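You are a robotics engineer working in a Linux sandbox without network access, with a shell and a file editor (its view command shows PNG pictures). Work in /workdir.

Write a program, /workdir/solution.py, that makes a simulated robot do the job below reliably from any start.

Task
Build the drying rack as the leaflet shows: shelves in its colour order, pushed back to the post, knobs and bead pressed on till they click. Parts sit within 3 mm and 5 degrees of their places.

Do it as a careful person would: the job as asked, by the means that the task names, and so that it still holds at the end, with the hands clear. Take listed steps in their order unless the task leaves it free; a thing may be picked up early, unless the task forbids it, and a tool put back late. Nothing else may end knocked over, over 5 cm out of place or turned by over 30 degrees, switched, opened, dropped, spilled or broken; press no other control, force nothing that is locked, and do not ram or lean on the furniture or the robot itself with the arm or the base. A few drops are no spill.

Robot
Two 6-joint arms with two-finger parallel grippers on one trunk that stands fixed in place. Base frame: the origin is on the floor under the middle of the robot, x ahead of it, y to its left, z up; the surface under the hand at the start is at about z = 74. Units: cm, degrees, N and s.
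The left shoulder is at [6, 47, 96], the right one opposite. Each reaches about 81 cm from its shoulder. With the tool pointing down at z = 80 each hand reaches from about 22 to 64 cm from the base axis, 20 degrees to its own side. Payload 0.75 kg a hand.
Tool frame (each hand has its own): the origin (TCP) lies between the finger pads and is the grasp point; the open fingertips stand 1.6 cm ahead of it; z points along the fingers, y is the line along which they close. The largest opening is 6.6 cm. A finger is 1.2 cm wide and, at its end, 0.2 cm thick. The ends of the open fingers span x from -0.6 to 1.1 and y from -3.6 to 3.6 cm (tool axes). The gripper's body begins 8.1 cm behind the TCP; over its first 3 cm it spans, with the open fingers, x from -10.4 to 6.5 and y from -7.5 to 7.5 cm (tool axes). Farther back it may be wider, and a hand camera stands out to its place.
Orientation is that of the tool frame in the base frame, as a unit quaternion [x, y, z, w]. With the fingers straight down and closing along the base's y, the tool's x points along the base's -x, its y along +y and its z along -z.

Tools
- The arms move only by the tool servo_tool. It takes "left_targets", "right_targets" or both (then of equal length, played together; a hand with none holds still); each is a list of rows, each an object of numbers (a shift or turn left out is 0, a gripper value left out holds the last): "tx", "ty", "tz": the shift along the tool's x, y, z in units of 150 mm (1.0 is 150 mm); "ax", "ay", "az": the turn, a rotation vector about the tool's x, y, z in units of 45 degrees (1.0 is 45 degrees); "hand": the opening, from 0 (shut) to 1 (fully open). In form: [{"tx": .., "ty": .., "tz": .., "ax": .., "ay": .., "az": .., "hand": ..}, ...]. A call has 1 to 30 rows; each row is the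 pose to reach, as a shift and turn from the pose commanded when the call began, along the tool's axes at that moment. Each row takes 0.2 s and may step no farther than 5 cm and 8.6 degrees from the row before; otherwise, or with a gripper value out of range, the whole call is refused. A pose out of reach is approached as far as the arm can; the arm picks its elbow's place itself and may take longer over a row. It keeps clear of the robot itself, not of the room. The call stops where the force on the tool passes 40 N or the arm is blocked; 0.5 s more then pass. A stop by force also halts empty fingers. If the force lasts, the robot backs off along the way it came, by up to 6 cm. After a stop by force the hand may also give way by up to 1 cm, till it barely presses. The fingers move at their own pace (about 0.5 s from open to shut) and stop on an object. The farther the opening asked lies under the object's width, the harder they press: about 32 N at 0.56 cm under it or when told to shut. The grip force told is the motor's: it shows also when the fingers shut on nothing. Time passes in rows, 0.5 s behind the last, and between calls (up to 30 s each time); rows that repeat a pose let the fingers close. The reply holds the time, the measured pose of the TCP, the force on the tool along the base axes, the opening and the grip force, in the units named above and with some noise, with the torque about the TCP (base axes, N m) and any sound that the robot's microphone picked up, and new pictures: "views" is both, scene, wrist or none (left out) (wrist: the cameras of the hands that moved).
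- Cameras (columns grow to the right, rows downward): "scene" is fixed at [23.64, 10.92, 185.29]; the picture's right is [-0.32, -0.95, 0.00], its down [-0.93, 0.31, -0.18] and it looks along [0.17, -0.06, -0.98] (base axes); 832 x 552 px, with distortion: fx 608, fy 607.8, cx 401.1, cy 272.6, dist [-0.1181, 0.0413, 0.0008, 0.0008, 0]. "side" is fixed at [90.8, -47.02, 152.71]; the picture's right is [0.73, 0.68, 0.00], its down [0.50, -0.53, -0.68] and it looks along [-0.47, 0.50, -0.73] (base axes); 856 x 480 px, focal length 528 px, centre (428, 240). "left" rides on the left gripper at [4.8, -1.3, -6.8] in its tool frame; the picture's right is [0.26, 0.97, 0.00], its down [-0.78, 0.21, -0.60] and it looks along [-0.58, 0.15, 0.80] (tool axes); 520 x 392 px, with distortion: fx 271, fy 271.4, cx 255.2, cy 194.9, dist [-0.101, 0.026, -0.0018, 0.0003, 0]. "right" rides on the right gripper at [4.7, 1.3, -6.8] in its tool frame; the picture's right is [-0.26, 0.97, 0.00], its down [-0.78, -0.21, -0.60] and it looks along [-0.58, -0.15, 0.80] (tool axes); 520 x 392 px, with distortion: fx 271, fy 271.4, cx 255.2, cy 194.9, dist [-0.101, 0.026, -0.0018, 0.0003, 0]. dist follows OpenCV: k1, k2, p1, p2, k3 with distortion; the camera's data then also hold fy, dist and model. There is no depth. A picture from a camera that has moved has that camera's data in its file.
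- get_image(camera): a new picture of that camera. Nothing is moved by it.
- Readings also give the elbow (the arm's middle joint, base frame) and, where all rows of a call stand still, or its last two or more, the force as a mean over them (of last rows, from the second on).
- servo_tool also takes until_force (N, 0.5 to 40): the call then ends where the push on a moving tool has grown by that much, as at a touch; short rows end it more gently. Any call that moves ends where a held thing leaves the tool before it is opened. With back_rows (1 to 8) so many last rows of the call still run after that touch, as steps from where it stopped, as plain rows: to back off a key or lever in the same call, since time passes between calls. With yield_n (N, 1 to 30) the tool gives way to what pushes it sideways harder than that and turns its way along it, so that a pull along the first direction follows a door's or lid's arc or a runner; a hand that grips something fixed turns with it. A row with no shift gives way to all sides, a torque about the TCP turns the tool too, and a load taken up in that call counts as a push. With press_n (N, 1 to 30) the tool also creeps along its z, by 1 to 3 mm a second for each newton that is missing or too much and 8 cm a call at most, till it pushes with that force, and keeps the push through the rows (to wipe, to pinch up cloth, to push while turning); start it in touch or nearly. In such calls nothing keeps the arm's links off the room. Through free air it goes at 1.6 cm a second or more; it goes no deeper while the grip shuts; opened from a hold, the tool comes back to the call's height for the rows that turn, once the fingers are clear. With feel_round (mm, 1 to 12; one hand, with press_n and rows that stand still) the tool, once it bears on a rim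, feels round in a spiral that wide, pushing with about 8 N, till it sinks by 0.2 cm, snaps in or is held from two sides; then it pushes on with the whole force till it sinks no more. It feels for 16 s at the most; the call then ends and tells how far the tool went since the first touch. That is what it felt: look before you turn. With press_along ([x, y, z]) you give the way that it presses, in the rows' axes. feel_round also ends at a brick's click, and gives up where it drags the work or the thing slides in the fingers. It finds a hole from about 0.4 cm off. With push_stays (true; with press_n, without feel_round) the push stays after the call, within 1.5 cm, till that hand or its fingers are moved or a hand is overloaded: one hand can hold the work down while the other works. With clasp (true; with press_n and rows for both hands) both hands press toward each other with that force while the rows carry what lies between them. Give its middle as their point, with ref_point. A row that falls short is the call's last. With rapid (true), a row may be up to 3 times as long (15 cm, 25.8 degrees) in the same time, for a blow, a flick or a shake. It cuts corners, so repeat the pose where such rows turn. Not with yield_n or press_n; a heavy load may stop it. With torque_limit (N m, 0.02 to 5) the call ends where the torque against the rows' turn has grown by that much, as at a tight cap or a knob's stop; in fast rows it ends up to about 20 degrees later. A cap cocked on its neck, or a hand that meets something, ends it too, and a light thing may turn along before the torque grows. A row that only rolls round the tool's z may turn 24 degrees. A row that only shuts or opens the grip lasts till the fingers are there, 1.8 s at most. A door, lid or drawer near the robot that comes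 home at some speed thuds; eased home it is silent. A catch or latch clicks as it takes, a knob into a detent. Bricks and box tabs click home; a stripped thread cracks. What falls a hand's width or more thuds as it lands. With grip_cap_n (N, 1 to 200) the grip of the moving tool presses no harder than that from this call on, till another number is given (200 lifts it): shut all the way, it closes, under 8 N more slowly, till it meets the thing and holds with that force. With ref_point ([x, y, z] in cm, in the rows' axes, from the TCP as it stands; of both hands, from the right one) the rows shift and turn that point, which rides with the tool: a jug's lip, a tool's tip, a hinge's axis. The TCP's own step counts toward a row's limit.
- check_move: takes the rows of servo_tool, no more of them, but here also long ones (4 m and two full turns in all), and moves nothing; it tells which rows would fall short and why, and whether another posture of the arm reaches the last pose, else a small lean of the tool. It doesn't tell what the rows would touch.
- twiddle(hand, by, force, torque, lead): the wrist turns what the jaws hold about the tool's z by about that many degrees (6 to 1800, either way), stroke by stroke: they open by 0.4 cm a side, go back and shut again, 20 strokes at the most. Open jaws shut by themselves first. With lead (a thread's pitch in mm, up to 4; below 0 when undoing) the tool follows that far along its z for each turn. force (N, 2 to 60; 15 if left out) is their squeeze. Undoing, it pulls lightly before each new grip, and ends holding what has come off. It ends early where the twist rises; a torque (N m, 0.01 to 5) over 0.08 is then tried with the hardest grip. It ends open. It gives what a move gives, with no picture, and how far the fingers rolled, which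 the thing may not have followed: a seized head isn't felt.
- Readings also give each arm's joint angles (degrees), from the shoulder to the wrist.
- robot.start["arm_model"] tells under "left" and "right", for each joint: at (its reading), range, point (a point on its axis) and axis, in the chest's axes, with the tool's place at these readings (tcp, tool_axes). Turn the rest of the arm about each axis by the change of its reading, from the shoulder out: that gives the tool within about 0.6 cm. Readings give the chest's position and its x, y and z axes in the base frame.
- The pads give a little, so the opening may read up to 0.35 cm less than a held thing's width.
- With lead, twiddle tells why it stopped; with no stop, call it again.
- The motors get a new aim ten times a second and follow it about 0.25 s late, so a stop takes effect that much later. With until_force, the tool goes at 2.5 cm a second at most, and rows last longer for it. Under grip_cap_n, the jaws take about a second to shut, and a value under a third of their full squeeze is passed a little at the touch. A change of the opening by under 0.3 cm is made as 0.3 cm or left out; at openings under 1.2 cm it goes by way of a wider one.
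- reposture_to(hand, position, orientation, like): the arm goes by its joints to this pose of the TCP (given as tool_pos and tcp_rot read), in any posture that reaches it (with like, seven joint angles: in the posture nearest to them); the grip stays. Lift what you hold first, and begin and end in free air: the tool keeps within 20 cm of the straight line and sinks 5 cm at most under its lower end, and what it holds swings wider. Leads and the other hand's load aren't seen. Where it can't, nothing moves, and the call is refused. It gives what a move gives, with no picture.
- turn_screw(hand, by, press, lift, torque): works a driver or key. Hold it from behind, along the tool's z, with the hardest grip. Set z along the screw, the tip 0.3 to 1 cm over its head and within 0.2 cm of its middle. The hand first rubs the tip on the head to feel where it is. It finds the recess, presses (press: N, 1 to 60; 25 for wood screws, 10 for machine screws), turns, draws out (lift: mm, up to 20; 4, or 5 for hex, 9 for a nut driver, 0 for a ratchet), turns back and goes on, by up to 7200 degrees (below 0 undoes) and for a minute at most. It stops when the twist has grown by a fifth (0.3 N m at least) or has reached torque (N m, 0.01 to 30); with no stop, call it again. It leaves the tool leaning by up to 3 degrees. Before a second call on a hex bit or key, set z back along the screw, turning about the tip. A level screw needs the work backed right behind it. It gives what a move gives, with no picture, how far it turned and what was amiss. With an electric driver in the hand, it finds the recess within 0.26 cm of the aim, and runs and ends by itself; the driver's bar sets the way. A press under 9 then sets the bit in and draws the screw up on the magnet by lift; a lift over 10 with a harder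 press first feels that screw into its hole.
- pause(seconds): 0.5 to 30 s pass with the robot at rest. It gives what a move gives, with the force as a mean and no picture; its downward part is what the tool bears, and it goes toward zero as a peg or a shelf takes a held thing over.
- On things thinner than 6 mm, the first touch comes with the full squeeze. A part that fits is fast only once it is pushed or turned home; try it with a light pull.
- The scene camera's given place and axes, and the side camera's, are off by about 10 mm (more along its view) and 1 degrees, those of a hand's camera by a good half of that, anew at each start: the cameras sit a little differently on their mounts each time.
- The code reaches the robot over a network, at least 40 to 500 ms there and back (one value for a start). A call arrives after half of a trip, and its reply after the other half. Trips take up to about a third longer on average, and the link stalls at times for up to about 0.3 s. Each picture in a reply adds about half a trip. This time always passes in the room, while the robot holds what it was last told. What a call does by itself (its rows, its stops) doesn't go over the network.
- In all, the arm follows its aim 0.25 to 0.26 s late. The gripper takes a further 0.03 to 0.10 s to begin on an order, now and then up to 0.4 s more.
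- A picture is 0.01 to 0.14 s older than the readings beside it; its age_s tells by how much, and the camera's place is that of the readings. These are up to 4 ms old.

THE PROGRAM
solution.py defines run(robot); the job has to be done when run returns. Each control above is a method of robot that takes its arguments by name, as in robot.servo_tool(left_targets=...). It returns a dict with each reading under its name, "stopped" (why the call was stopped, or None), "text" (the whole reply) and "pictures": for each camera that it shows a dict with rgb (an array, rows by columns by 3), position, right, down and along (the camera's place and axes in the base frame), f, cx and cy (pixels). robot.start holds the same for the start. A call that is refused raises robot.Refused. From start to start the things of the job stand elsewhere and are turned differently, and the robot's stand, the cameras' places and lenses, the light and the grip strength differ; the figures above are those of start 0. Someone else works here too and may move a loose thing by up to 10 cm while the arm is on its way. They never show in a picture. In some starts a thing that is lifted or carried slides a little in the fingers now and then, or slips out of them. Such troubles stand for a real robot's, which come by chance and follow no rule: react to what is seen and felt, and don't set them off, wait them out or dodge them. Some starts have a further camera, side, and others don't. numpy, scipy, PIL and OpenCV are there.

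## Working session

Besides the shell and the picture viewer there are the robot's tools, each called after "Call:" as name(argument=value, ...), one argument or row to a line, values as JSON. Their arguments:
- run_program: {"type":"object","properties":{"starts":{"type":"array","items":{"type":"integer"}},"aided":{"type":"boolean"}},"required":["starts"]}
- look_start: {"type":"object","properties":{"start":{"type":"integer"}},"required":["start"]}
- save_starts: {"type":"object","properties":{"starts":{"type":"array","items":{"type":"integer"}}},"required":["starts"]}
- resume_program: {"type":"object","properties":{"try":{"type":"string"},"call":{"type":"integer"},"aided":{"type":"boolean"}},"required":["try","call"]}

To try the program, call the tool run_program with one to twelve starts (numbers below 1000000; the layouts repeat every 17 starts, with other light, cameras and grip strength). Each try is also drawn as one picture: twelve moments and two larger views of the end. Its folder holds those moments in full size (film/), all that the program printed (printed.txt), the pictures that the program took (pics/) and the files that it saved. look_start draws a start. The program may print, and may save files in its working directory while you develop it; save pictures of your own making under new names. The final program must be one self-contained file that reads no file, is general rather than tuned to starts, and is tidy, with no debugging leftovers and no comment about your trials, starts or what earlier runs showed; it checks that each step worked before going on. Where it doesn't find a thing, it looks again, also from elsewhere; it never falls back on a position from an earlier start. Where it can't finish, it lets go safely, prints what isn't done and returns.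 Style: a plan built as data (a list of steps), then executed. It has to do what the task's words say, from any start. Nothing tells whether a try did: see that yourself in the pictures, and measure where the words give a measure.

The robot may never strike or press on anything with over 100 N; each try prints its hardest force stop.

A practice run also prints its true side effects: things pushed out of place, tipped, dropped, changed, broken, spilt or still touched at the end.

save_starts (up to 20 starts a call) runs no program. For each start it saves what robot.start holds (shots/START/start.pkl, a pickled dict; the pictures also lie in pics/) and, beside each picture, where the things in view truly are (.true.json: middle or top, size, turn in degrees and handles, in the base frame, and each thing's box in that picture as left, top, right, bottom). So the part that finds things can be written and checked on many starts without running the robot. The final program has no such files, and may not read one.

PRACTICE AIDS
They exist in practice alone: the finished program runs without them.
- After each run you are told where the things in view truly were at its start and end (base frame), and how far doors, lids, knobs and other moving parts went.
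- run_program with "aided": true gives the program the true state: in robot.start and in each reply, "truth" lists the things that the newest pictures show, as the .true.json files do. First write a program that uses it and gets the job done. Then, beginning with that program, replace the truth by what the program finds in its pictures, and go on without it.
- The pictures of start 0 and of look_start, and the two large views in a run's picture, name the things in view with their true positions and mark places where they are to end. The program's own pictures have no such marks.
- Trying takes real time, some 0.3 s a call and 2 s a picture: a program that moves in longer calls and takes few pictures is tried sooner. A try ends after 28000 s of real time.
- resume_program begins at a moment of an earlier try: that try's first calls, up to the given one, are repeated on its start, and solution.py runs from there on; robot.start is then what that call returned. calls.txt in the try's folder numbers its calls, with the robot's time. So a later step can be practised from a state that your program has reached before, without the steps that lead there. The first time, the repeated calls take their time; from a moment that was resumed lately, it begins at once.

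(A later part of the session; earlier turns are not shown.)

```bash
cd /workdir && cat src/_head.py src/l_seek.py
```

```text
import itertools
import math
from dataclasses import dataclass

import cv2
import numpy as np
from scipy.sparse.csgraph import dijkstra
from scipy.spatial import ConvexHull
from scipy.spatial.transform import Rotation
# ------------------------------------------------------- looking for things

LOOKOUTS = [(x, y * side, TABLE) for y in (14, 44) for x in (40, 60) for side in SIDE.values()]
GUESSED = spread((0.4, 0.4, 0.6), (3, 3, 2.5))
LOOSE = spread((50, 50, 0.4), (5, 5, 500))


class Seeker(Hands):
    """Finds things: at the start, and when they have been moved or have fallen."""

    def __init__(self, robot):
        super().__init__(robot)
        self.overhead = [camera for camera in ("scene", "side") if camera in robot.start["pictures"]]
        self.decoys, self.lost = [], set()

    def free_hands(self, point):
        """The hands that hold nothing, the nearest to a point first."""
        return sorted((hand for hand in SIDE if not self.held(hand)), key=lambda hand: norm(point - shoulder(hand)))

    def stand_aside(self):
        for hand in self.free_hands(np.zeros(3)):
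            self.rest(hand, ASIDE)

    def approach(self, points, far, way=None):
        """Bring some hand's camera to where it sees the points, and tell which."""
        for hand in self.free_hands(np.reshape(points, (-1, 3)).mean(0)):
            self.make_way(hand, [pose(np.reshape(points, (-1, 3)).mean(0) + EZ * far / 2, UPSIDE_DOWN[:3, :3])])
            if self.watch(hand, points, far, way):
                return hand
        return None

    def pictures(self, *places):
        """Pictures to search: from above with the arms aside, then from the hands, over some places and all about."""
        self.stand_aside()
        for camera in self.overhead:
            yield camera, self.eyes.picture(camera)
        for place in (*places, *LOOKOUTS):
            hand = self.approach(np.array(place), 28, -EZ)
            if hand:
                yield hand, self.eyes.picture(hand)

    def guesses(self, camera, view, name):
        """Where a picture may show a thing that lies about: how likely each pose is, and the pose."""
        eye, kind = self.belief.pose(camera + " camera"), KINDS[name]
        if name == "leaflet":
            return [(1.0, sweep_leaflet(view, eye))]
        if name in BOARDS:
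            found = sweep_outline(view, eye, name, np.eye(4), (FACING - 0.5, FACING + 0.5), 6)
            return [(score, moved(T, EZ * TABLE)) for score, T in found if T[1, 3] * SIDE[name.split()[0]] > 0]
        if is_small(name):
            found = sweep_colour(view, eye, name, 8)
        else:
            flip = shift(*kind.shape.centre) @ turn(EX if name == "rod" else EZ, np.pi) @ shift(*-kind.shape.centre)
            found = [(score, T @ other) for rest in kind.rests for score, T in sweep_outline(view, eye, name, rest, (0, 2 * np.pi), 4)
                     for other in ([np.eye(4), flip] if name in ("base", "rod") else [np.eye(4)])]
            if name in HOLDERS:
                found.append((0.4, moved(self.belief.pose(HOLDERS[name][0]) @ HOLDERS[name][1], -EZ * (TABLE + BOARD))))
        others = Boxes.join(self.boxes(n) for n in self.things() if n not in BOARDS and not self.belief.rides(n, name)
                            and (not is_small(name) or n == "leaflet" or n.split()[0] == name.split()[0]))
        kept = []
        for score, T in found:
            place = apply(T, kind.shape.centre) * [1, 1, 0]
            place[2] = self.ground(place)
            if not others.hides(eye[:3, 3], place[None] + EZ * 0.5, 0.1)[0]:
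                score -= 0.3 * sum(norm((place - decoy)[:2]) < 1.5 for other, decoy in self.decoys if other == name)
                kept.append((score - 0.5 * self.clutter.hides(eye[:3, 3], place[None], 2.0)[0], moved(T, EZ * place[2])))
        return kept

    def spot(self, camera, view, name):
        """Search a picture for a thing, and take it into the belief if it is there."""
        belief, eye = self.belief, camera + " camera"
        found, back = self.guesses(camera, view, name), inv(belief.pose(eye))
        if not is_small(name):
            axes, screens = twice(back[:3, :3]), self.eyes.screens(camera, [name])
            fits = [(score, fit_shape(view, KINDS[name].shape, back @ T, axes @ GUESSED @ axes.T * (6 if name == "leaflet" else 1), screens))
                    for score, T in found]
            found = [(score * 0.5 + match.support - 0.65, belief.pose(eye) @ match.pose) for score, match in fits
                     if match is not None and match.support > SURE and len(match.points) > 30 and score > 0.15]
        score, T = max(found, key=lambda item: item[0], default=(-np.inf, None))
        trace("spot", camera, name, sorted([round(float(s), 2) for s, _ in found])[::-1][:3], T)
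        if score < (0.2 if is_small(name) else 0):
            return False
        belief.put(name, back @ T, spread(0.5, 1) if is_small(name) else spread(1.0, 2), eye)
        belief.attach(name, None)
        if name in ("base", "leaflet", *BOARDS):
            level = flat(*T[:2, 3], TABLE + KINDS[name].rests[0][2, 3], yaw_of(T))
            belief.assume(None, name, level, FLAT * (25 if name == "leaflet" else 1))
        if not is_small(name):
            self.eyes.see(camera, view, name)
        return True

    def find(self, name):
        """Look for a thing until it is found, first where it last was."""
        last = [apply(self.belief.pose(name), KINDS[name].shape.centre)[:2].tolist() + [TABLE]] if name in self.belief.local else []
        for camera, view in self.pictures(*last):
            if self.spot(camera, view, name):
                return
        raise Trouble("the %s cannot be found" % name)

    def survey(self):
        """See where everything is. Knobs that are hidden now are looked for when their turn comes."""
        belief = self.belief
        self.stand_aside()
        view = self.eyes.picture("scene")
        hidden = [name for name in (*BOARDS, "leaflet", "base", *[colour + " shelf" for colour in COLOURS])
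                  if not self.spot("scene", view, name)]
        for name in hidden:
            self.find(name)
        for name, (board, T) in HOLDERS.items():
            belief.put(name, T, spread((0.15, 0.15, 0.05), (0.5, 0.5, 1.5)), board)
            belief.attach(name, None)
        for name in HOLDERS:
            if not is_small(name) and self.eyes.see("scene", view, name) is False:
                belief.loosen(name, SHIFTED)
        self.note_clutter(view)
        for colour in COLOURS:
            self.spot("scene", view, colour + " knob")
        self.fixed = [FURNITURE]
        for hand in SIDE:
            if self.watch(hand, apply(belief.pose("base"), KINDS["base"].shape.corners[::3]), 26):
                self.eyes.look(hand, "base", hand + " board")
            self.rest(hand)

    def review(self):
        """The loose things that a picture from above shows to be gone from their places."""
        self.stand_aside()
        view = self.eyes.picture("scene")
        return [name for name in self.things() if self.belief.parent[name] is None and name != "leaflet"
                and not is_small(name) and "panel" not in name and self.eyes.see("scene", view, name) is False]

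    def note_clutter(self, view):
        """Mind what else lies on the table, beyond the middles of the boards."""
        eye = self.belief.pose("scene camera")
        places = clutter_in(view, eye)
        left, right = [self.belief.pose(board)[1, 3] for board in BOARDS]
        known = Boxes.join([self.boxes(name) for name in self.things()] + [self.arm(hand) for hand in SIDE])
        places = places[~known.hides(eye[:3, 3], places, 2.0) & (np.abs(places[:, 0] - 55) < 26)
                        & ((places[:, 1] > left) | (places[:, 1] < right))]
        self.clutter = Boxes.of(*[(x - 2, x + 2, y - 2, y + 2, TABLE, TABLE + 9) for x, y, _ in places])

    def read_leaflet(self):
        """The colours of the shelves from the lowest up."""
        for camera in (*self.overhead, *SIDE):
            if camera in SIDE:
                T = self.belief.pose("leaflet") @ LEANING
                self.rest(OTHER[camera])
                self.watch(camera, apply(T, ICONS), 32, -T[:3, 2])
            view = self.eyes.picture(camera)
            if self.eyes.see(camera, view, "leaflet"):
                order = colour_order(view, self.belief.pose("leaflet", camera + " camera"))
                if order:
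                    return order
        raise Trouble("the leaflet cannot be read")

    def examine(self, name):
        """Look closely at a small round part, to see how it lies and at which end its hole is."""
        belief, kind, way = self.belief, KINDS[name], -EZ
        for _ in range(3):
            middle = belief.pose(name)[:3, 3]
            hand = self.approach(middle + np.array([(0, 0, 0.9), (1, 0, 0), (-1, 0, 0), (0, 1, 0), (0, -1, 0)]), 16, way)
            if not hand:
                raise Trouble("no camera can get near the " + name)
            view, eye = self.eyes.picture(hand), hand + " camera"
            self.eyes.see(hand, view, min(BOARDS, key=lambda board: norm(belief.pose(board)[:3, 3] - middle)))
            spots = [T[:3, 3] + EZ * (middle[2] - T[2, 3]) for score, T in sweep_colour(view, belief.pose(eye), name, 4) if score > 0.2]
            middle = min(spots, key=lambda spot: norm(spot - middle) * (norm(spot - middle) > 2.0), default=middle)
            back, screens = inv(belief.pose(eye)), self.eyes.screens(hand, [name])
            axes = twice(back[:3, :3])
            fits = [fit_shape(view, kind.shape, back @ pose(middle, R[:3, :3]), axes @ spread(0.45, 11) @ axes.T, screens, 3)
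                    for R in [np.eye(4)] + [turn(EZ, a * DEG) @ LYING for a in range(0, 180, 30)]]
            match = max(filter(None, fits), key=lambda match: match.support - 0.004 * match.cost, default=None)
            if match is None or match.support < SURE or alike(sample(view.image, view.project(match.points * 0.3 + match.pose[:3, 3] * 0.7)[None]), name).mean() < 0.2:
                raise Missing(name)
            trace("note", "fits %s" % [m and round(m.support, 2) for m in fits])
            slant = unit(inv(match.pose)[:3, 3])[2]
            T = match.pose @ UPSIDE_DOWN if hole_shows(view, name, match.pose) == (slant > 0) else match.pose
            belief.put(name, T, spread(0.4, 6), eye)
            belief.attach(name, None)
            self.settle(name)
            self.eyes.see(hand, view, name)
            if abs(slant) > 0.4:
                return
            axis = belief.pose(name)[:3, 2]
            way = axis * np.sign(axis @ (middle - shoulder(hand))) - EZ

    def settle(self, name):
        """Take it that a small round part lies on the table or a board, unless it is seen well above them."""
        T = self.belief.pose(name)
        upright = abs(T[2, 2]) > 0.7
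        rest = self.ground(T[:3, 3]) + KINDS[name].shape.corners[:, 2 if upright else 0].max()
        if T[2, 3] < rest + 1.3:
            level = frame(np.r_[T[:2, 3], rest], EZ * np.sign(T[2, 2]) if upright else T[:3, 2] * [1, 1, 0], T[:3, 1] + 1e-6)
            tilted = gap(T, level)[1] > 12 * DEG
            self.belief.assume(None, name, level, spread((50, 50, 0.3), (8, 8, 500)) if tilted else spread((50, 50, 0.15), (2, 2, 500)))
```

```bash
cd /workdir && cat src/a_geom.py src/b_shape.py src/c_hand.py
```

```text
# ---------------------------------------------------------------- geometry
# Lengths are in cm, angles in radians; a pose is a 4 x 4 matrix.

EX, EY, EZ = np.eye(3)
DEG = np.pi / 180


def unit(v):
    v = np.asarray(v, float)
    return v / np.linalg.norm(v, axis=-1, keepdims=True)


def norm(v):
    return float(np.linalg.norm(v))


def wrap(a):
    return (a + np.pi) % (2 * np.pi) - np.pi


def skew(v):
    return np.array([[0, -v[2], v[1]], [v[2], 0, -v[0]], [-v[1], v[0], 0.0]])


def rot(w):
    """Rotation matrix of a rotation vector."""
    return cv2.Rodrigues(np.asarray(w, float))[0]


def rotvec(R):
    return Rotation.from_matrix(R).as_rotvec()


def about(axis, angle):
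    """Rotation matrices about the x (0), y (1) or z (2) axis."""
    R, i, j = np.zeros(np.shape(angle) + (3, 3)), (axis + 1) % 3, (axis + 2) % 3
    R[..., axis, axis], R[..., j, i], R[..., i, j] = 1, np.sin(angle), -np.sin(angle)
    R[..., i, i] = R[..., j, j] = np.cos(angle)
    return R


def pose(p=(0, 0, 0), R=np.eye(3)):
    T = np.zeros(np.shape(p)[:-1] + (4, 4))
    T[..., :3, :3], T[..., :3, 3], T[..., 3, 3] = R, p, 1
    return T


def shift(x=0.0, y=0.0, z=0.0):
    return pose((x, y, z))


def turn(axis, angle):
    return pose(R=rot(np.asarray(axis, float) * angle))


def inv(T):
    return pose(-T[:3, :3].T @ T[:3, 3], T[:3, :3].T)


def apply(T, points):
    return np.asarray(points, float) @ T[:3, :3].T + T[:3, 3]


def moved(T, d):
    """The pose shifted along the axes of the frame that it is given in."""
    return pose(T[..., :3, 3] + np.asarray(d, float), T[..., :3, :3])


def frame(p, z, y):
    """The pose at p whose z axis is z and whose y axis is nearest to y."""
    z = unit(z)
    y = unit(np.asarray(y, float) - z * np.dot(y, z))
    return pose(p, np.c_[np.cross(y, z), y, z])


def flat(x, y, z, yaw):
    return pose((x, y, z), rot(EZ * yaw))


def yaw_of(T):
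    return float(np.arctan2(T[1, 0], T[0, 0]))


def heading(angle):
    return np.array([np.cos(angle), np.sin(angle), 0.0])


def gap(A, B):
    """Distance and angle between two poses."""
    return norm(A[:3, 3] - B[:3, 3]), norm(rotvec(A[:3, :3].T @ B[:3, :3]))


def blend(A, B, t):
    """The pose a share t of the way from A to B."""
    R = A[:3, :3] @ rot(rotvec(A[:3, :3].T @ B[:3, :3]) * t)
    return pose(A[:3, 3] + (B[:3, 3] - A[:3, 3]) * t, R)


def nudge(T, d):
    """The pose shifted by d[:3] and turned about its own origin by d[3:]."""
    return pose(T[:3, 3] + d[:3], rot(d[3:]) @ T[:3, :3])


def offset(A, B):
    """The six numbers that nudge A to B."""
    return np.r_[B[:3, 3] - A[:3, 3], rotvec(B[:3, :3] @ A[:3, :3].T)]


# -------------------------------------------------------------- kinematics

SIDE = {"left": 1, "right": -1}
OTHER = {"left": "right", "right": "left"}
UPPER_ARM = np.array([6.0, 0.0, 30.0])
FOREARM = 30.0
HAND_LENGTH = 19.97
JOINT_LOW = np.array([-175, -104, 2, -175, -105, -175]) * DEG
JOINT_HIGH = np.array([175, 70, 178, 175, 126, 175]) * DEG


def shoulder(hand):
    return np.array([6.0, 47.0 * SIDE[hand], 96.0])


def chain(hand, q):
    """For postures: the tool's pose, and a point on and the direction of each joint's axis."""
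    q = np.moveaxis(q, -1, 0)
    R0 = about(2, q[0])
    R1 = R0 @ about(1, q[1])
    elbow = shoulder(hand) + R1 @ UPPER_ARM
    R2 = R1 @ about(1, q[2])
    wrist = elbow + R2[..., 2] * FOREARM
    R3 = R2 @ about(2, q[3])
    R5 = R3 @ about(1, q[4]) @ about(2, q[5])
    points = np.stack([shoulder(hand) + 0 * elbow] * 2 + [elbow] + [wrist] * 3, -2)
    axes = np.stack([R0[..., 2], R0[..., 1], R0[..., 1], R2[..., 2], R3[..., 1], R5[..., 2]], -2)
    return pose(wrist + R5[..., 2] * HAND_LENGTH, R5), points, axes


def forward(hand, q):
    return chain(hand, q)[0]


def jacobian(hand, q):
    """Shift and turn of the tool for each joint's turn."""
    T, points, axes = chain(hand, q)
    return np.r_[np.cross(axes, T[:3, 3] - points).T, axes.T]


def solve(hand, T):
    """Joint angles with the elbow up for tool poses, and whether each is within reach."""
    x, y, z = np.moveaxis(T[..., :3, 3] - T[..., :3, 2] * HAND_LENGTH - shoulder(hand), -1, 0)
    upper, bend = norm(UPPER_ARM), math.atan2(UPPER_ARM[0], UPPER_ARM[2])
    c = (x * x + y * y + z * z - upper * upper - FOREARM ** 2) / (2 * upper * FOREARM)
    knee = np.arccos(np.clip(c, -1, 1))
    waist = np.arctan2(y, x)
    lift = np.arctan2(np.hypot(x, y), z) - np.arctan2(FOREARM * np.sin(knee), upper + FOREARM * c)
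    W = about(1, -lift - knee) @ about(2, -waist) @ T[..., :3, :3]
    q = [waist, lift - bend, knee + bend, np.arctan2(W[..., 1, 2], W[..., 0, 2]),
         np.arccos(np.clip(W[..., 2, 2], -1, 1)), np.arctan2(W[..., 2, 1], -W[..., 2, 0])]
    return np.stack(q, -1), np.abs(c) <= 1


def inverse(hand, T, near):
    """Joint angles for a tool pose, with the wrist as near as may be to a posture; None if out of reach."""
    q, reached = solve(hand, T)
    if abs(wrap(q[3] - near[3])) > np.pi / 2 and near[4] < 0.5:
        q[3:] = q[3] + np.pi, -q[4], q[5] + np.pi
    q[[3, 5]] = near[[3, 5]] + wrap(q[[3, 5]] - near[[3, 5]])
    return q if reached else None


def joints_of(reply, hand):
    """The joint readings, with the same sense of turning for both arms."""
    a = np.array(reply[hand + "_joint angles"]) * DEG
    s = -SIDE[hand]
    return np.array([s * a[0], a[1], a[3], s * a[4], a[5], s * a[6]])


def tool_of(reply, hand):
    return pose(reply[hand + "_tool_pos"], Rotation.from_quat(reply[hand + "_tcp_rot"]).as_matrix())
# ------------------------------------------------------------------ shapes

EDGE_STEP = 0.12


class Solid:
    """A convex body, given by its corners."""

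    def __init__(self, corners, smooth=False):
        self.corners = np.asarray(corners, float)
        hull = ConvexHull(self.corners)
        planes = hull.equations[np.unique(hull.equations.round(4), axis=0, return_index=True)[1]]
        self.normals, self.offsets = planes[:, :3], planes[:, 3]
        self.centre = self.corners.mean(0)
        self.radius = np.linalg.norm(self.corners - self.centre, axis=1).max()
        self.smooth = smooth

    def depth(self, points):
        """How far points lie outside the nearest face plane; below 0 inside."""
        return (points @ self.normals.T + self.offsets).max(-1)

    def lines(self):
        """The pairs of corners that bound its sharp edges."""
        on = np.abs(self.corners @ self.normals.T + self.offsets) < 2e-3
        count = len(self.corners)
        for i in range(count if not self.smooth else 0):
            for j in range(i):
                shared = self.normals[on[i] & on[j]]
                if len(shared) > 1 and (shared @ shared.T).min() < 0.9:
                    yield self.corners[i], self.corners[j]

    def blocks(self, eye, points, margin):
        """Which of the sight lines from the eye to the points pass through it."""
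        at_eye = self.normals @ eye + self.offsets - margin
        rate = (points - eye) @ self.normals.T
        rate = np.where(np.abs(rate) < 1e-9, 1e-9, rate)
        t = -at_eye / rate
        enter = np.where(rate < 0, t, 0).max(1)
        leave = np.where(rate > 0, t, 1).min(1)
        return np.maximum(enter, 0) < np.minimum(leave, 1)


def box(x0, x1, y0, y1, z0, z1):
    return Solid([(x, y, z) for x in (x0, x1) for y in (y0, y1) for z in (z0, z1)])


def drum(radius, z0, z1, x=0.0, y=0.0, bevel=0.0):
    """A cylinder along z, with bevelled rims."""
    rings = [(radius - bevel, z0), (radius, z0 + bevel), (radius, z1 - bevel), (radius - bevel, z1)]
    solid = Solid([(x, y, z) + r * heading(a * DEG) for r, z in rings for a in range(0, 360, 30)], True)
    solid.drum = (radius, z0, z1, np.array([x, y, 0.0]), bevel)
    return solid


def circle(radius):
    """Outward directions and tangents of points spread round a circle about z."""
    a = np.linspace(0, 2 * np.pi, int(2 * np.pi * radius / EDGE_STEP * 1.5 + 0.37), endpoint=False)
    return np.c_[np.cos(a), np.sin(a), 0 * a], np.c_[-np.sin(a), np.cos(a), 0 * a]


class Shape:
    """A rigid thing: its convex bodies, and points along the edges that pictures show."""

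    def __init__(self, solids, rims=(), lines=(), blank=()):
        self.solids = list(solids) + list(blank)
        points, tangents = [np.zeros((0, 3))], [np.zeros((0, 3))]
        for a, b in [line for s in solids for line in s.lines()]:
            p, t = self.spread(a, b)
            keep = self.is_edge(p, t[0])
            points.append(p[keep])
            tangents.append(t[keep])
        for a, b in lines:
            p, t = self.spread(np.array(a, float), np.array(b, float))
            points.append(p)
            tangents.append(t)
        for centre, axis, radius in rims:
            T, (out, along) = frame(centre, axis, EY), circle(radius)
            points.append(apply(T, out * radius))
            tangents.append(along @ T[:3, :3].T)
        self.drums = [s.drum for s in solids if s.smooth]
        self.points, self.tangents = np.concatenate(points), np.concatenate(tangents)
        self.corners = np.concatenate([s.corners for s in self.solids])
        self.centre = (self.corners.min(0) + self.corners.max(0)) / 2
        self.radius = np.linalg.norm(self.corners - self.centre, axis=1).max()

    @staticmethod
    def spread(a, b):
        n = max(1, int(norm(b - a) / EDGE_STEP + 0.37))
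        return a + (b - a) * ((np.arange(n) + 0.5) / n)[:, None], np.tile(unit(b - a), (n, 1))

    def is_edge(self, points, tangent):
        """False where a line lies inside the thing or within one of its faces."""
        u = unit(np.cross(tangent, [0.31, 0.53, 0.79]))
        a = (np.arange(16) * np.pi / 8)[:, None]
        ring = points[:, None] + 0.03 * (np.cos(a) * u + np.sin(a) * np.cross(tangent, u))
        inside = (self.depth(ring) < 3e-3).sum(1)
        return (inside < 8) | ((inside > 10) & (inside < 16))

    def depth(self, points):
        return np.min([s.depth(points) for s in self.solids], axis=0)

    def outline(self, eye):
        """Edge points and their tangents, with the outlines of cylinders as the eye sees them."""
        points, tangents = [self.points], [self.tangents]
        for r, z0, z1, axis, bevel in self.drums:
            d, (out, along) = eye - axis, circle(r)
            for way in (-1, 1) if norm(d[:2]) > r * 1.05 else ():
                foot = axis + r * heading(math.atan2(d[1], d[0]) + way * math.acos(r / norm(d[:2])))
                p, t = self.spread(foot + EZ * (z0 + bevel), foot + EZ * (z1 - bevel))
                points.append(p)
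                tangents.append(t)
            for z, way in ((z0, -1), (z1, 1)):
                inner, outer = out * (r - bevel) + EZ * z, out * r + EZ * (z - way * bevel)
                end, flank = way * (d[2] - z) > 0, np.sum((d - outer) * out, 1) > 0
                slope = np.sum((d - inner) * (out + way * EZ), 1) > 0
                for ring, keep in ((inner, slope != end), (outer, slope != flank)):
                    points.append(axis + ring[keep])
                    tangents.append(along[keep])
        return np.concatenate(points), np.concatenate(tangents)

    def hides(self, eye, points, margin):
        """Which points it hides from the eye, all in its own frame."""
        hidden = np.zeros(len(points), bool)
        way = points - eye
        length = np.linalg.norm(way, axis=1)
        for s in self.solids:
            along = np.clip(way @ (s.centre - eye) / length, 0, length)
            near = np.linalg.norm(eye + way * (along / length)[:, None] - s.centre, axis=1) < s.radius + margin + 0.1
            near &= ~hidden
            if near.any():
                hidden[near] = s.blocks(eye, points[near], margin)
        return hidden


class Group:
    """Shapes that are joined, each with its pose; only edges within reach of the middle count."""

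    def __init__(self, members, middle=(0, 0, 0), reach=np.inf):
        self.members, self.middle, self.reach = members, middle, reach

    def outline(self, eye):
        found = [(T, *shape.outline(apply(inv(T), eye))) for shape, T in self.members]
        points = np.concatenate([apply(T, points) for T, points, _ in found])
        near = (np.abs(points - self.middle) < self.reach).all(1)
        return points[near], np.concatenate([tangents @ T[:3, :3].T for T, _, tangents in found])[near]

    def hides(self, eye, points, margin):
        return np.any([shape.hides(apply(inv(T), eye), apply(inv(T), points), margin)
                       for shape, T in self.members], axis=0)


class Boxes:
    """A set of boxes, each with its own axes and a margin to be kept around it."""

    def __init__(self, centres, axes, halves, margins):
        self.centres, self.axes, self.halves, self.margins = centres, axes, halves, margins

    @staticmethod
    def of(*spans, margin=0.0):
        """Boxes along the axes, each given as x0, x1, y0, y1, z0, z1."""
        spans = np.array(spans, float).reshape(-1, 3, 2)
        return Boxes(spans.mean(2), np.tile(np.eye(3), (len(spans), 1, 1)),
                     np.abs(spans[..., 1] - spans[..., 0]) / 2, np.full(len(spans), margin))

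    @staticmethod
    def join(sets):
        sets = [Boxes.of()] + list(sets)
        return Boxes(*[np.concatenate([getattr(s, key) for s in sets])
                       for key in ("centres", "axes", "halves", "margins")])

    def __getitem__(self, index):
        return Boxes(self.centres[index], self.axes[index], self.halves[index], self.margins[index])

    def at(self, poses):
        """The boxes at one pose, or at each of several poses."""
        poses = np.reshape(poses, (-1, 4, 4))
        centres = self.centres @ poses[:, :3, :3].transpose(0, 2, 1) + poses[:, None, :3, 3]
        axes = poses[:, None, :3, :3] @ self.axes
        return Boxes(centres.reshape(-1, 3), axes.reshape(-1, 3, 3),
                     np.tile(self.halves, (len(poses), 1)), np.tile(self.margins, len(poses)))

    def room(self, others, enough=3.0):
        """For each box, how far it is clear of the others beyond the margins, up to enough."""
        result = np.full(len(self.centres), enough)
        if not len(others.centres) or not len(result):
            return result
        local = (self.centres[None] - others.centres[:, None]) @ others.axes
        far = np.linalg.norm(np.maximum(np.abs(local) - others.halves[:, None], 0), axis=2)
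        reach = np.linalg.norm(self.halves, axis=1) + self.margins + enough
        j, i = np.nonzero(far < reach + others.margins[:, None])
        a, b, t = others.halves[j], self.halves[i], local[j, i]
        R = others.axes[j].transpose(0, 2, 1) @ self.axes[i]
        size = np.abs(R)
        faces = np.maximum((np.abs(t) - a - np.einsum("nij,nj->ni", size, b)).max(1, initial=-99),
                           (np.abs(np.einsum("ni,nij->nj", t, R)) - b
                            - np.einsum("ni,nij->nj", a, size)).max(1, initial=-99))
        p, q = [1, 2, 0], [2, 0, 1]
        edges = (np.abs(t[:, q, None] * R[:, p] - t[:, p, None] * R[:, q])
                 - a[:, p, None] * size[:, q] - a[:, q, None] * size[:, p]
                 - b[:, None, p] * size[:, :, q] - b[:, None, q] * size[:, :, p])
        sine = np.sqrt(np.maximum(1 - R * R, 1e-9))
        edges = np.where(sine > 0.02, edges / sine, -99).max((1, 2), initial=-99)
        np.minimum.at(result, i, np.maximum(faces, edges) - self.margins[i] - others.margins[j])
        return result

    def hides(self, eye, points, margin=0.0):
        """Which of the points lie behind a box as seen from the eye."""
        start = (eye - self.centres)[:, None] @ self.axes
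        way = (points - eye) @ self.axes
        way = np.where(np.abs(way) < 1e-9, 1e-9, way)
        ends = np.array([(side * (self.halves[:, None] + margin) - start) / way for side in (-1, 1)])
        return (np.maximum(ends.min(0).max(2), 0) < np.minimum(ends.max(0).min(2), 1)).any(0)
# ---------------------------------------------------------------- the hand

OPEN = 6.6
TIP = 1.6
CAMERA_MOUNT = {
    "left": pose([4.77, -1.27, -6.85], rot(np.array([-31.0, -23.97, 72.43]) * DEG)),
    "right": pose([4.79, 1.18, -6.88], rot(np.array([-25.55, -33.43, 100.75]) * DEG)),
}


def finger_point(way, back, edge, outer=0):
    """A point of a shut finger, so far back from its tip, on its -x (0) or +x (1) edge."""
    x = (-0.11 - 0.365 * back, 0.87 + 0.198 * back)[edge]
    return x, way * (0.102 * back + outer * (0.2 + 0.336 * back)), TIP - back


def finger_shape(way):
    wedge = Solid([finger_point(way, b, e, o) for b in (0, 8) for e in (0, 1) for o in (0, 1)], True)
    knuckle = Solid([(x, way * y, z) for x, z in ((1.6, -2.7), (2.3, -3.3), (2.65, -4.2), (2.65, -7), (0, -7))
                     for y in (0.6, 3.0)], True)
    shape = Shape([], lines=[(finger_point(way, 0.15, 0), finger_point(way, 5, 0)),
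                             (finger_point(way, 0.15, 1, 1), finger_point(way, 3, 1, 1))]
                  + [(finger_point(way, 0, 0), finger_point(way, 0, 1))] * 2, blank=[wedge, knuckle])
    return shape


FINGERS = {way: finger_shape(way) for way in (-1, 1)}


def finger_screens(mount, opening):
    """The fingers as they stand before a hand's camera."""
    return [(FINGERS[way], inv(mount) @ shift(y=way * opening / 2), 0.12) for way in (-1, 1)]


def finger_boxes(opening):
    spans = []
    for near, far in ((0, 0.4), (0.4, 0.9), (0.9, 1.6), (1.6, 2.6), (2.6, 3.8), (3.8, 5.0), (5.0, 7.0), (7.0, 8.8)):
        low, high = {7.0: (-2.8, 2.8), 8.8: (-2.2, 2.0)}.get(far, [finger_point(1, far, edge)[0] for edge in (0, 1)])
        inner, outer = finger_point(1, near, 0)[1], min(finger_point(1, far, 0, 1)[1], 2.9)
        spans += [(low, high, way * (opening / 2 + inner), way * (opening / 2 + outer), TIP - far, TIP - near)
                  for way in (-1, 1)]
    return Boxes.of(*spans)


HAND_BODY = Boxes.join([
    Boxes.of((-2.1, 1.6, -7.6, 7.6, -9.7, -7.0), (1.6, 6.5, -2.4, 2.4, -9.0, -6.6), (-4.2, 1.6, -2.6, 2.6, -13.3, -8.0),
             (-7.5, -4.0, -2.2, 2.2, -13.3, -11.2), (-3.8, 3.8, -3.8, 3.8, -22.5, -13.0), margin=0.4),
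    Boxes.of((-2.2, 2.2, -2.2, 2.2, -1.2, 1.2), margin=0.4).at(shift(-8.8, 0, -11.2) @ turn(EY, 25 * DEG))])


def link_boxes(hand, postures):
    """The upper arm and the forearm in each of the postures."""
    _, points, directions = chain(hand, np.array(postures))
    along, across = unit(points[:, 2:4] - points[:, 1:3]), directions[:, 1:3]
    axes = np.stack([np.cross(across, along), across, along], -1).reshape(-1, 3, 3)
    halves = np.tile([[4.5, 4.5, 18.5], [3.2, 3.5, 17.5]], (len(postures), 1))
    return Boxes((points[:, 2:4] + points[:, 1:3]).reshape(-1, 3) / 2, axes, halves, np.ones(len(axes)))
```

```bash
cd /workdir && cat src/d_view.py src/e_parts.py
```

```text
# ---------------------------------------------------------------- pictures


def camera_pose(picture):
    R = np.c_[picture["right"], picture["down"], picture["along"]]
    u, _, vt = np.linalg.svd(R)
    return pose(picture["position"], u @ vt)


def sample(image, uv):
    """Bilinear samples of an image at an array of pixel positions."""
    shape = uv.shape[:-1]
    uv = uv.reshape(shape[0], -1, 2).astype(np.float32)
    out = cv2.remap(image, uv, None, cv2.INTER_LINEAR, borderMode=cv2.BORDER_REPLICATE)
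    return out.reshape(shape + image.shape[2:])


class View:
    """One picture: its lens, and how well lines at given places fit its edges."""

    BINS = 8

    def __init__(self, picture):
        self.rgb = np.asarray(picture["rgb"])
        self.size = np.array(self.rgb.shape[1::-1])
        self.focal = np.array([picture["f"], picture.get("fy", picture["f"])])
        self.middle = np.array([picture["cx"], picture["cy"]]) + PIXEL_ORIGIN
        self.dist = np.array(picture.get("dist", np.zeros(5)), float)
        image = cv2.GaussianBlur(self.rgb.astype(np.float32), (0, 0), 0.7)
        self.image = image
        level = cv2.GaussianBlur(image.mean(2), (0, 0), 2.5)[..., None] + 25
        mix = np.array([[1, 1, 1], [2.4, -2.4, 0], [1.1, 1.1, -2.2]], np.float32) / 3
        colour = image @ mix.T
        self.slope = np.dstack([cv2.Scharr(colour, -1, 1, 0) / 32, cv2.Scharr(colour, -1, 0, 1) / 32])
        self.level = level[..., 0]
        self.maps = {}

    def project(self, P):
        """Pixels of points in the camera's frame."""
        k1, k2, p1, p2, k3 = self.dist
        z = np.maximum(P[..., 2], 0.05)
        x, y = P[..., 0] / z, P[..., 1] / z
        r2 = np.minimum(x * x + y * y, 4.0)
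        k = 1 + r2 * (k1 + r2 * (k2 + r2 * k3))
        return np.stack([x * k + 2 * p1 * x * y + p2 * (r2 + 2 * x * x),
                         y * k + p1 * (r2 + 2 * y * y) + 2 * p2 * x * y], -1) * self.focal + self.middle

    def rays(self, uv):
        """Directions in the camera's frame of pixels, scaled to a depth of 1."""
        uv = np.asarray(uv, float)
        P = np.ones(uv.shape[:-1] + (3,))
        P[..., :2] = (uv - self.middle) / self.focal
        for _ in range(8):
            P[..., :2] += (uv - self.project(P)) / self.focal
        return P

    def shows(self, P, border=3):
        uv = self.project(P)
        return (P[..., 2] > 1) & (uv > border).all(-1) & (uv < self.size - 1 - border).all(-1)

    def lines(self, P, tangents, pivot):
        """Pixels and normals of edge points, and how they move as their body is nudged about a pivot."""
        uv = self.project(P)
        D = np.stack([self.project(P + e * 1e-3) - uv for e in np.eye(3)], -1) * 1e3
        along = np.einsum("nij,nj->ni", D, tangents)
        normal = np.c_[-along[:, 1], along[:, 0]] / (np.linalg.norm(along, axis=1)[:, None] + 1e-9)
        J = np.concatenate([D, np.cross((P - pivot)[:, None], D)], 2)
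        return uv, normal, J, np.linalg.norm(along, axis=1)

    def edge_map(self, blur):
        """For each direction, how near each pixel is to an edge that runs that way."""
        if blur not in self.maps:
            gx, gy = self.slope[..., :3], self.slope[..., 3:]
            xx, xy, yy = [np.einsum("ijk,ijk->ij", a, b) for a, b in ((gx, gx), (gx, gy), (gy, gy))]
            size = cv2.sqrt(xx + yy) / self.level
            size = size * size / (size * size + WEAK_EDGE ** 2 * 2)
            angle = cv2.phase(xx - yy, 2 * xy)
            grow = cv2.getStructuringElement(cv2.MORPH_ELLIPSE, (2 * blur - 1, 2 * blur - 1))
            maps = []
            for k in range(self.BINS):
                m = size * np.maximum(np.cos(angle - np.float32(2 * np.pi * k / self.BINS)), 0) ** 2
                maps.append(cv2.GaussianBlur(cv2.dilate(m, grow), (0, 0), blur * 0.6))
            self.maps[blur] = np.array(maps)
        return self.maps[blur]

    def crossings(self, uv, normal, reach):
        """The edges met along each normal: their distances and strengths (0 to 1)."""
        steps = np.arange(-reach - 1, reach + 2)
        tangent = np.c_[normal[:, 1], -normal[:, 0]]
        grid = uv[:, None] + steps[None, :, None] * normal[:, None]
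        slope = sum(sample(self.slope, grid + k * tangent[:, None]) for k in (-1.2, 0, 1.2)) / 3
        across = np.linalg.norm(slope[..., :3] * normal[:, None, :1] + slope[..., 3:] * normal[:, None, 1:], axis=2)
        along = np.linalg.norm(slope[..., :3] * tangent[:, None, :1] + slope[..., 3:] * tangent[:, None, 1:], axis=2)
        a, b, c = across[:, :-2], across[:, 1:-1], across[:, 2:]
        peak = (b > a) & (b >= c)
        place = steps[1:-1] + np.where(peak, 0.5 * (a - c) / np.minimum(a - 2 * b + c, -1e-6), 0)
        size = np.maximum(b - 1.5 * along[:, 1:-1], 0) / sample(self.level, grid[:, 1:-1])
        strength = np.where(peak, size ** 2 / (size ** 2 + WEAK_EDGE ** 2), 0)
        best = np.argsort(-strength, axis=1)[:, :5]
        return np.take_along_axis(place, best, 1), np.take_along_axis(strength, best, 1)


PIXEL_ORIGIN = 0.0
WEAK_EDGE = 0.016


def visible_edges(view, shape, T, screens, spacing=4.0, limit=600):
    """The edge points of a shape at pose T (camera frame) that nothing hides, thinned out evenly.

    screens lists (shape, pose in the camera's frame, margin) of what may stand before it.
    """
    eye = inv(T)[:3, 3]
    points, tangents = shape.outline(eye)
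    P = apply(T, points)
    index = np.flatnonzero(view.shows(P))
    if len(index):
        pixels = np.linalg.norm(view.project(P[index] + tangents[index] @ T[:3, :3].T * EDGE_STEP)
                                - view.project(P[index]), axis=1)
        run = np.cumsum(pixels)
        spacing = max(min(spacing, run[-1] / 40), 1.0, run[-1] / (limit * 2.2))
        index = index[np.diff(np.floor(run / spacing), prepend=-1) > 0]
        index = index[~shape.hides(eye, points[index], -0.025)]
    for other, place, margin in screens:
        if len(index):
            back = inv(place)
            index = index[~other.hides(back[:3, 3], apply(back, P[index]), margin)]
    return points[index], tangents[index], index


@dataclass
class Match:
    """A shape fitted to a picture."""
    pose: np.ndarray
    information: np.ndarray
    support: float
    points: np.ndarray
    cost: float


def refine(view, points, tangents, T, prior, weight, widths):
    """Pull edge points onto the picture's edges; weight is the inverse covariance about the prior pose."""
    for width in widths:
        uv, normal, J, _ = view.lines(apply(T, points), tangents @ T[:3, :3].T, T[:3, 3])
        J = np.einsum("ni,nij->nj", normal, J)
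        place, strength = view.crossings(uv, normal, int(2.5 * width + 1.5))
        start, d = offset(prior, T), np.zeros(6)
        noise = (0.3 ** 2 + 0.2 * width ** 2) * max(1.0, len(points) / 25)
        for _ in range(4):
            near = strength * np.exp(-0.5 * ((place - (J @ d)[:, None]) / width) ** 2)
            share = near / (near.sum(1, keepdims=True) + 0.25)
            H = (J * share.sum(1)[:, None]).T @ J / noise
            d = np.linalg.solve(H + weight, J.T @ (share * place).sum(1) / noise - weight @ start)
        T = nudge(T, d)
    d = offset(prior, T)
    return Match(T, H, float(near.max(1).mean()), apply(T, points), float(d @ weight @ d))


def fit_shape(view, shape, prior, cov, screens=(), tries=5):
    """The pose of a shape in the camera's frame that fits the picture best, near a prior pose."""
    points, tangents, _ = visible_edges(view, shape, prior, screens)
    if len(points) < 12:
        return None
    weight = np.linalg.inv(cov)
    starts = search_poses(view, points, tangents, prior, cov, tries)
    found = [refine(view, points, tangents, T, prior, weight, (2.5, 1.6, 1.0)) for T in starts]
    best = max(found, key=lambda m: m.support - 0.004 * m.cost)
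    points, tangents, _ = visible_edges(view, shape, best.pose, screens, 3.0)
    if len(points) < 12:
        return None
    return refine(view, points, tangents, best.pose, prior, weight, (1.2, 0.8, 0.8))


def search_poses(view, points, tangents, prior, cov, keep):
    """A random search, ever narrower, for poses whose edges lie on the picture's."""
    rng = np.random.default_rng(1)
    pick = np.linspace(0, len(points) - 1, min(len(points), 130)).astype(int)
    P, tangents = apply(prior, points[pick]), tangents[pick] @ prior[:3, :3].T
    uv, normal, J, _ = view.lines(P, tangents, prior[:3, 3])
    root = np.linalg.cholesky(cov)
    _, spread, modes = np.linalg.svd(np.einsum("ni,nij->nj", normal, J) @ root / np.sqrt(len(P)), full_matrices=False)
    if spread[0] < 1.2:
        return [prior]
    modes = root @ modes.T
    bins = np.round(np.arctan2(normal[:, 1], normal[:, 0]) / np.pi * view.BINS).astype(int) % view.BINS
    J = (J @ modes).reshape(-1, 6).astype(np.float32)

    def score(z, blur):
        at = uv + (z.astype(np.float32) @ J.T).reshape(len(z), -1, 2)
        u, v = np.clip(np.round(at), 0, view.size - 1).astype(int).transpose(2, 0, 1)
        return view.edge_map(blur)[bins, v, u].mean(1) - 0.004 * (z * z).sum(1)

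    def best_apart(z, value, count, apart):
        chosen = []
        for i in np.argsort(-value)[:400]:
            if len(chosen) < count and all(norm((z[i] - c) * spread) > apart for c in chosen):
                chosen.append(z[i])
        return np.array(chosen)

    count = int(np.clip(60 * np.prod(np.maximum(spread / 2.5, 1)), 300, 9000))
    z = rng.normal(size=(count, 6)) * np.where(spread > 1, 1.3, 0)
    for blur, count, step in ((4, 4 * keep, 2.2), (2, 2 * keep, 1.0)) if spread[0] > 4 else ((2, 2 * keep, 1.0),):
        z = best_apart(z, score(z, blur), count, blur * 0.8)
        for _ in range(3):
            near = z[:, None] + rng.normal(size=(len(z), 30, 6)) * np.minimum(step / spread, 0.6)
            near[:, 0] = z
            z = near[np.arange(len(z)), score(near.reshape(-1, 6), blur).reshape(len(z), -1).argmax(1)]
    return [prior] + [nudge(prior, modes @ c) for c in best_apart(z, score(z, 2), keep, 1.5)]


def find_mount(hand, shots):
    """Where a hand's camera truly sits, from its fingers in pictures given as (view, opening)."""
    nominal = inv(CAMERA_MOUNT[hand])
    lever = np.eye(6)
    lever[:3, 3:] = -skew(nominal[:3, 3])
    cov = lever @ np.diag([0.5, 0.5, 0.6] + [0.35 * DEG] * 3) ** 2 @ lever.T
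    weight = np.linalg.inv(cov)
    sets = []
    for view, opening in shots:
        points = np.concatenate([FINGERS[w].points + EY * w * opening / 2 for w in (-1, 1)])
        tangents = np.concatenate([FINGERS[w].tangents for w in (-1, 1)])
        keep = view.shows(apply(nominal, points), 12)
        sets.append((view, points[keep], tangents[keep]))
    view, points, tangents = sets[0]
    starts = search_poses(view, points, tangents, nominal, cov, 10)
    found = [refine(view, points, tangents, T, nominal, weight, (3, 2, 1.2, 0.8)) for T in starts]

    def worth(m):
        uv, normal, _, _ = view.lines(apply(m.pose, points), tangents @ m.pose[:3, :3].T, m.pose[:3, 3])
        sides = [sample(view.image, (uv + k * normal)[None])[0].max(1) for k in (-3, 3)]
        return m.support - 0.004 * m.cost - np.mean(np.minimum(*sides) > 80)

    best = max(found, key=worth)
    T = best.pose
    for _ in range(2):
        total, pull = weight.copy(), weight @ offset(T, nominal)
        for view, points, tangents in sets:
            m = refine(view, points, tangents, T, T, weight, (1.5, 0.8, 0.8))
            total += m.information
            pull += (m.information + weight) @ offset(T, m.pose)
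        T = nudge(T, np.linalg.solve(total, pull))
    return inv(T), best.support
# ------------------------------------------------------------------ the kit
# The rack's frame is that of its base: x to the right, y to the back, z up from the base's top.

TABLE = 74.0
BOARD, BOARD_HALF = 0.6, (15.0, 16.5)
BASE = (8.8, 7.6, 2.0)
SLOT_X, SLOT_Y, POST_Y = 6.1, -0.8, 5.63
TENON, PANEL_TOP, EAR_HOLE, EAR_TOP = 1.6, 15.0, 18.2, 19.9
PLATE = 0.43
RAILS = [1.28 + 3.5 * level for level in range(4)]
POST = (0.595, 15.0)
POST_DEPTH = 1.8
ROD_HEAD, ROD_LENGTH, ROD_TIP = 1.7, 14.7, 1.0
SHELF_HALF, SHELF_HIGH, TONGUE_END, PEG_Y, PEG_TOP = 5.75, 0.82, -10.32, -8.84, 1.77
KNOB = (1.05, 0.9)
BEAD = (1.1, 1.0)


@dataclass
class Grip:
    """The tool's pose in a thing's frame, the width between the fingers, and how much it is disliked."""
    tool: np.ndarray
    width: float
    cost: float


@dataclass
class Kind:
    """What is known of a sort of thing: turns are the ways in which it is like itself, rests those in which it can lie."""
    shape: Shape
    boxes: Boxes
    grips: list = ()
    turns: list = (np.eye(4),)
    rests: list = (np.eye(4),)


def grips(point, across, way, width, tilts, cost=0.0, flips=(1, -1)):
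    """Pinches whose fingertips reach a point along a way, tilted about the line between them."""
    found = []
    for tilt in tilts:
        tip = np.array(point, float) - np.multiply(way, 0.49 * abs(math.sin(tilt * DEG)))
        for flip in flips:
            tool = frame(tip, rot(np.multiply(across, tilt * DEG)) @ way, np.multiply(across, flip))
            found.append(Grip(tool @ shift(-0.38, 0, -TIP), width, cost + (tilt / 45) ** 2))
    return found


SPINS = [turn(EZ, a * DEG) for a in range(0, 360, 15)]
LYING = turn(EX, 90 * DEG)
UPSIDE_DOWN = turn(EX, np.pi)
LEANING = shift(z=1.0) @ turn(EX, 58.6 * DEG)


def base_kind():
    x, y, high = BASE
    a, b, front, back = SLOT_X - 0.483, SLOT_X + 0.483, SLOT_Y - 3.04, SLOT_Y + 3.04
    spans = [(-x, x, -y, front, -high, 0), (-x, x, back, y, -high, 0), (-a, a, front, back, -high, 0),
             (b, x, front, back, -high, 0), (-x, -b, front, back, -high, 0)]
    shape = Shape([box(*s) for s in spans], rims=[((0, POST_Y, 0), EZ, 0.615)])
    walls = [g for side in (-1, 1)
             for g in grips((side * (b + x) / 2, SLOT_Y, -0.85), EX, -EZ, x - b, range(-45, 46, 15))]
    return Kind(shape, Boxes.of((-x, x, -y, y, -high, 0)), walls, rests=[shift(z=high)])


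def panel_kind(inward):
    """A side panel whose rails lie toward +x (inward 1) or -x."""
    t, face = PLATE, inward * (PLATE + 0.8)
    ear = Solid([(a * (t - c), b * (1.6 - c), z) for a in (-1, 1) for b in (-1, 1)
                 for c, z in ((0, PANEL_TOP), (0, EAR_TOP - 0.2), (0.18, EAR_TOP))])
    rails = [Solid([(x, y, top - down) for x in (inward * t, face)
                    for y, down in ((-5.5, 0.7), (-5.5, 0.3), (-4.85, 0), (5.5, 0), (5.5, 0.7))]) for top in RAILS]
    plate, tenon = (-t, t, -5.5, 5.5, 0, PANEL_TOP), (-t, t, -2.98, 2.98, -TENON, 0)
    foot = Solid([(a * (t - c), b * (2.98 - c), z) for a in (-1, 1) for b in (-1, 1)
                  for c, z in ((0, 0), (0, 0.2 - TENON), (0.18, -TENON))])
    shape = Shape([box(*plate), foot, ear] + rails, rims=[((x, 0, EAR_HOLE), EX, 0.58) for x in (-t, t)])
    boxes = Boxes.of(plate, tenon, (-t, t, -1.6, 1.6, PANEL_TOP, EAR_TOP),
                     *[(inward * t, face, -5.5, 5.5, top - 0.7, top) for top in RAILS])
    return Kind(shape, boxes, grips((0, 0, EAR_HOLE - 1.9), EX, -EZ, 2 * t, range(-50, 51, 10)),
                rests=[shift(z=t) @ turn(EY, -inward * 90 * DEG)])


def post_kind():
    r, length = POST
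    pinches = [g for deep, cost in ((2.4, 0.0), (1.2, 0.5))
               for g in grips((0, 0, length - deep), EX, -EZ, 2 * r, range(0, 57, 8), cost)]
    return Kind(Shape([drum(r, 0, length, bevel=0.1)]), Boxes.of((-r, r, -r, r, 0, length)), pinches, SPINS,
                [shift(z=r) @ LYING])


def yoke_kind():
    a, b, h = SLOT_X - 0.5, SLOT_X + 0.5, PLATE
    spans = [(-8, 8, -2.6, -1.64, -h, h), (-8, 8, 1.64, 2.6, -h, h), (-a, a, -1.64, 1.64, -h, h),
             (b, 8, -1.64, 1.64, -h, h), (-8, -b, -1.64, 1.64, -h, h)]
    pinches = [g for x in (0, 4) for deep, cost in ((0.25, 0.0), (-0.14, 0.8))
               for g in grips((x, 0, -h - deep), EY, -EZ, 5.2, range(-40, 41, 10), cost + 0.2 * x)]
    return Kind(Shape([box(*s) for s in spans]), Boxes.of((-8, 8, -2.6, 2.6, -h, h)), pinches,
                [np.eye(4), turn(EZ, np.pi), UPSIDE_DOWN, turn(EY, np.pi)], [shift(z=h)])


def rod_kind():
    """The rod lies along z, with the underside of its head at the origin."""
    shape = Shape([drum(1.095, -ROD_HEAD, 0, bevel=0.2), drum(0.495, 0, ROD_LENGTH - ROD_TIP),
                   drum(0.376, ROD_LENGTH - ROD_TIP, ROD_LENGTH, bevel=0.1)])
    boxes = Boxes.of((-1, 1, -1, 1, -ROD_HEAD, 0), (-0.47, 0.47, -0.47, 0.47, 0, ROD_LENGTH))
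    return Kind(shape, boxes, grips((0, -0.7, -0.85), EX, -EY, 2.11, range(-50, 11, 10), flips=(1,)), SPINS,
                [shift(z=1.1) @ turn(EX, 92.5 * DEG)])


def shelf_kind():
    w, l, h = 5.555, SHELF_HALF, SHELF_HIGH
    inner = l - 0.94
    back = Solid([(a * (w - dx), l - dy, z) for a in (-1, 1) for z in (0, h)
                  for dx, dy in ((0, 0.94), (0, 0.475), (0.41, 0))])
    outline = [(1.69, -l)] + [(0.94 + 0.75 * math.cos(a), TONGUE_END + 0.75 - 0.75 * math.sin(a))
                              for a in np.arange(4) * np.pi / 6]
    solids = [box(-w, w, -l, -inner, 0, h), back, box(-w, 0.97 - w, -inner, inner, 0, h),
              box(w - 0.97, w, -inner, inner, 0, h), drum(0.39, h, PEG_TOP, 0, PEG_Y),
              Solid([(a * x, y, z) for x, y in outline for a in (-1, 1) for z in (0, h)])]
    solids += [box(k * 1.71 - 0.54, k * 1.71 + 0.54, -inner, inner, 0, 0.33) for k in range(-2, 3)]
    boxes = Boxes.of((-w, w, -l, l, 0, h), (-1.69, 1.69, TONGUE_END, -l, 0, h),
                     (-0.39, 0.39, PEG_Y - 0.39, PEG_Y + 0.39, h, PEG_TOP))
    pinches = [g for y, cost in ((-8.8, 0.0), (-7.5, 0.1))
               for g in grips((0, y, 0.12), EX, -EZ, 3.38, (-16, -8, 0, 4, 8, 12, 16, 24, 32), cost)]
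    return Kind(Shape(solids), boxes, pinches)


def knob_kind():
    """The knob stands along z with its hole below."""
    r, h = KNOB
    pinches = (grips((0, 0, 0.4 - h), EX, -EZ, 2 * r, (0, 10, 20, 30, 40, 48))
               + grips((0, 0, h - 0.4), EX, EZ, 2 * r, (40, 50)))
    return Kind(Shape([drum(r, -h, h, bevel=0.2)]), Boxes.of((-r, r, -r, r, -h, h)), pinches, SPINS,
                [shift(z=h), shift(z=r) @ LYING, shift(z=h) @ UPSIDE_DOWN])


def bead_kind():
    """The bead's hole opens toward -z."""
    r, h = BEAD
    return Kind(Shape([drum(r, -h, h, bevel=0.2)], rims=[((0, 0, -h), EZ, 0.5)]), Boxes.of((-r, r, -r, r, -h, h)),
                grips((0, -0.42, 0.1), EX, -EY, 2 * r, (-45, 0, 20, 30, 38, 45)), SPINS,
                [shift(z=r) @ LYING, shift(z=h), shift(z=h) @ UPSIDE_DOWN])


def board_kind(side):
    """A board that the kit is laid out on, with the holders of its parts."""
    (w, l), x = BOARD_HALF, -12.5 * side
    span = (-w, w, -l, l, 0, BOARD)
    holders = [(x - 1.6, x + 1.6, 5.2, 14.8, 0, 2.2)] + {
        1: [(10, 13, 5, 8, 0, 2.0), (-0.5, 0.5, 11.3, 14.9, 0, 2.0), (6.5, 7.5, 11.3, 14.9, 0, 2.0)],
        -1: [(-5.2, -4.2, 10.4, 15.2, 0, 1.5), (0.2, 1.2, 10.4, 15.2, 0, 1.5), (-12.4, -10.6, 4.8, 7.4, 0, 0.95)]}[side]
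    return Kind(Shape([box(*span)]), Boxes.of(span, *holders))


def leaflet_kind():
    """The leaflet leans on its stand, with the middle of its lower edge over the origin."""
    corners = apply(LEANING, [(-21, 0, 0), (21, 0, 0), (21, 29.7, 0), (-21, 29.7, 0)])
    shape = Shape([], lines=zip(corners, np.roll(corners, 1, 0)), blank=[Solid([*corners, *corners + EY * 0.2])])
    return Kind(shape, Boxes.join([Boxes.of((-21, 21, 0, 29.7, -3, 0), margin=1.0).at(LEANING), Boxes.of((-21, 21, 9, 20, 0, 16))]))


TINTS = {"blue": (-0.35, 0.44), "green": (-0.55, -0.5), "yellow": (0.2, -0.95), "red": (0.97, -0.08), "bead": (0.29, 0.56),
         "base": (0.28, -0.37), "rod": (0.28, -0.37), "post": (0.24, -0.35), "panel": (0.2, -0.33), "yoke": (0.03, -0.05),
         "board": (-0.03, -0.06), "table": (0.16, -0.29)}
COLOURS = ("blue", "green", "yellow", "red")
BOARDS = ("left board", "right board")
HOLDERS = {"left panel": ("left board", shift(-12.5, 10, BOARD + TENON)), "post": ("left board", shift(11.5, 6.5, BOARD)),
           "rod": ("left board", frame((-3.32, 13.1, 2.1), EX, EZ)), "right panel": ("right board", shift(12.5, 10, BOARD + TENON)),
           "yoke": ("right board", shift(-2, 12.8, 2.03)), "bead": ("right board", frame((-11.5, 6.1, 1.7), EX, EZ))}
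SHELF_KIND, KNOB_KIND = shelf_kind(), knob_kind()
KINDS = {"base": base_kind(), "left panel": panel_kind(1), "right panel": panel_kind(-1), "post": post_kind(),
         "yoke": yoke_kind(), "rod": rod_kind(), "bead": bead_kind(),
         "left board": board_kind(1), "right board": board_kind(-1), "leaflet": leaflet_kind(),
         **{c + " shelf": SHELF_KIND for c in COLOURS}, **{c + " knob": KNOB_KIND for c in COLOURS}}
```

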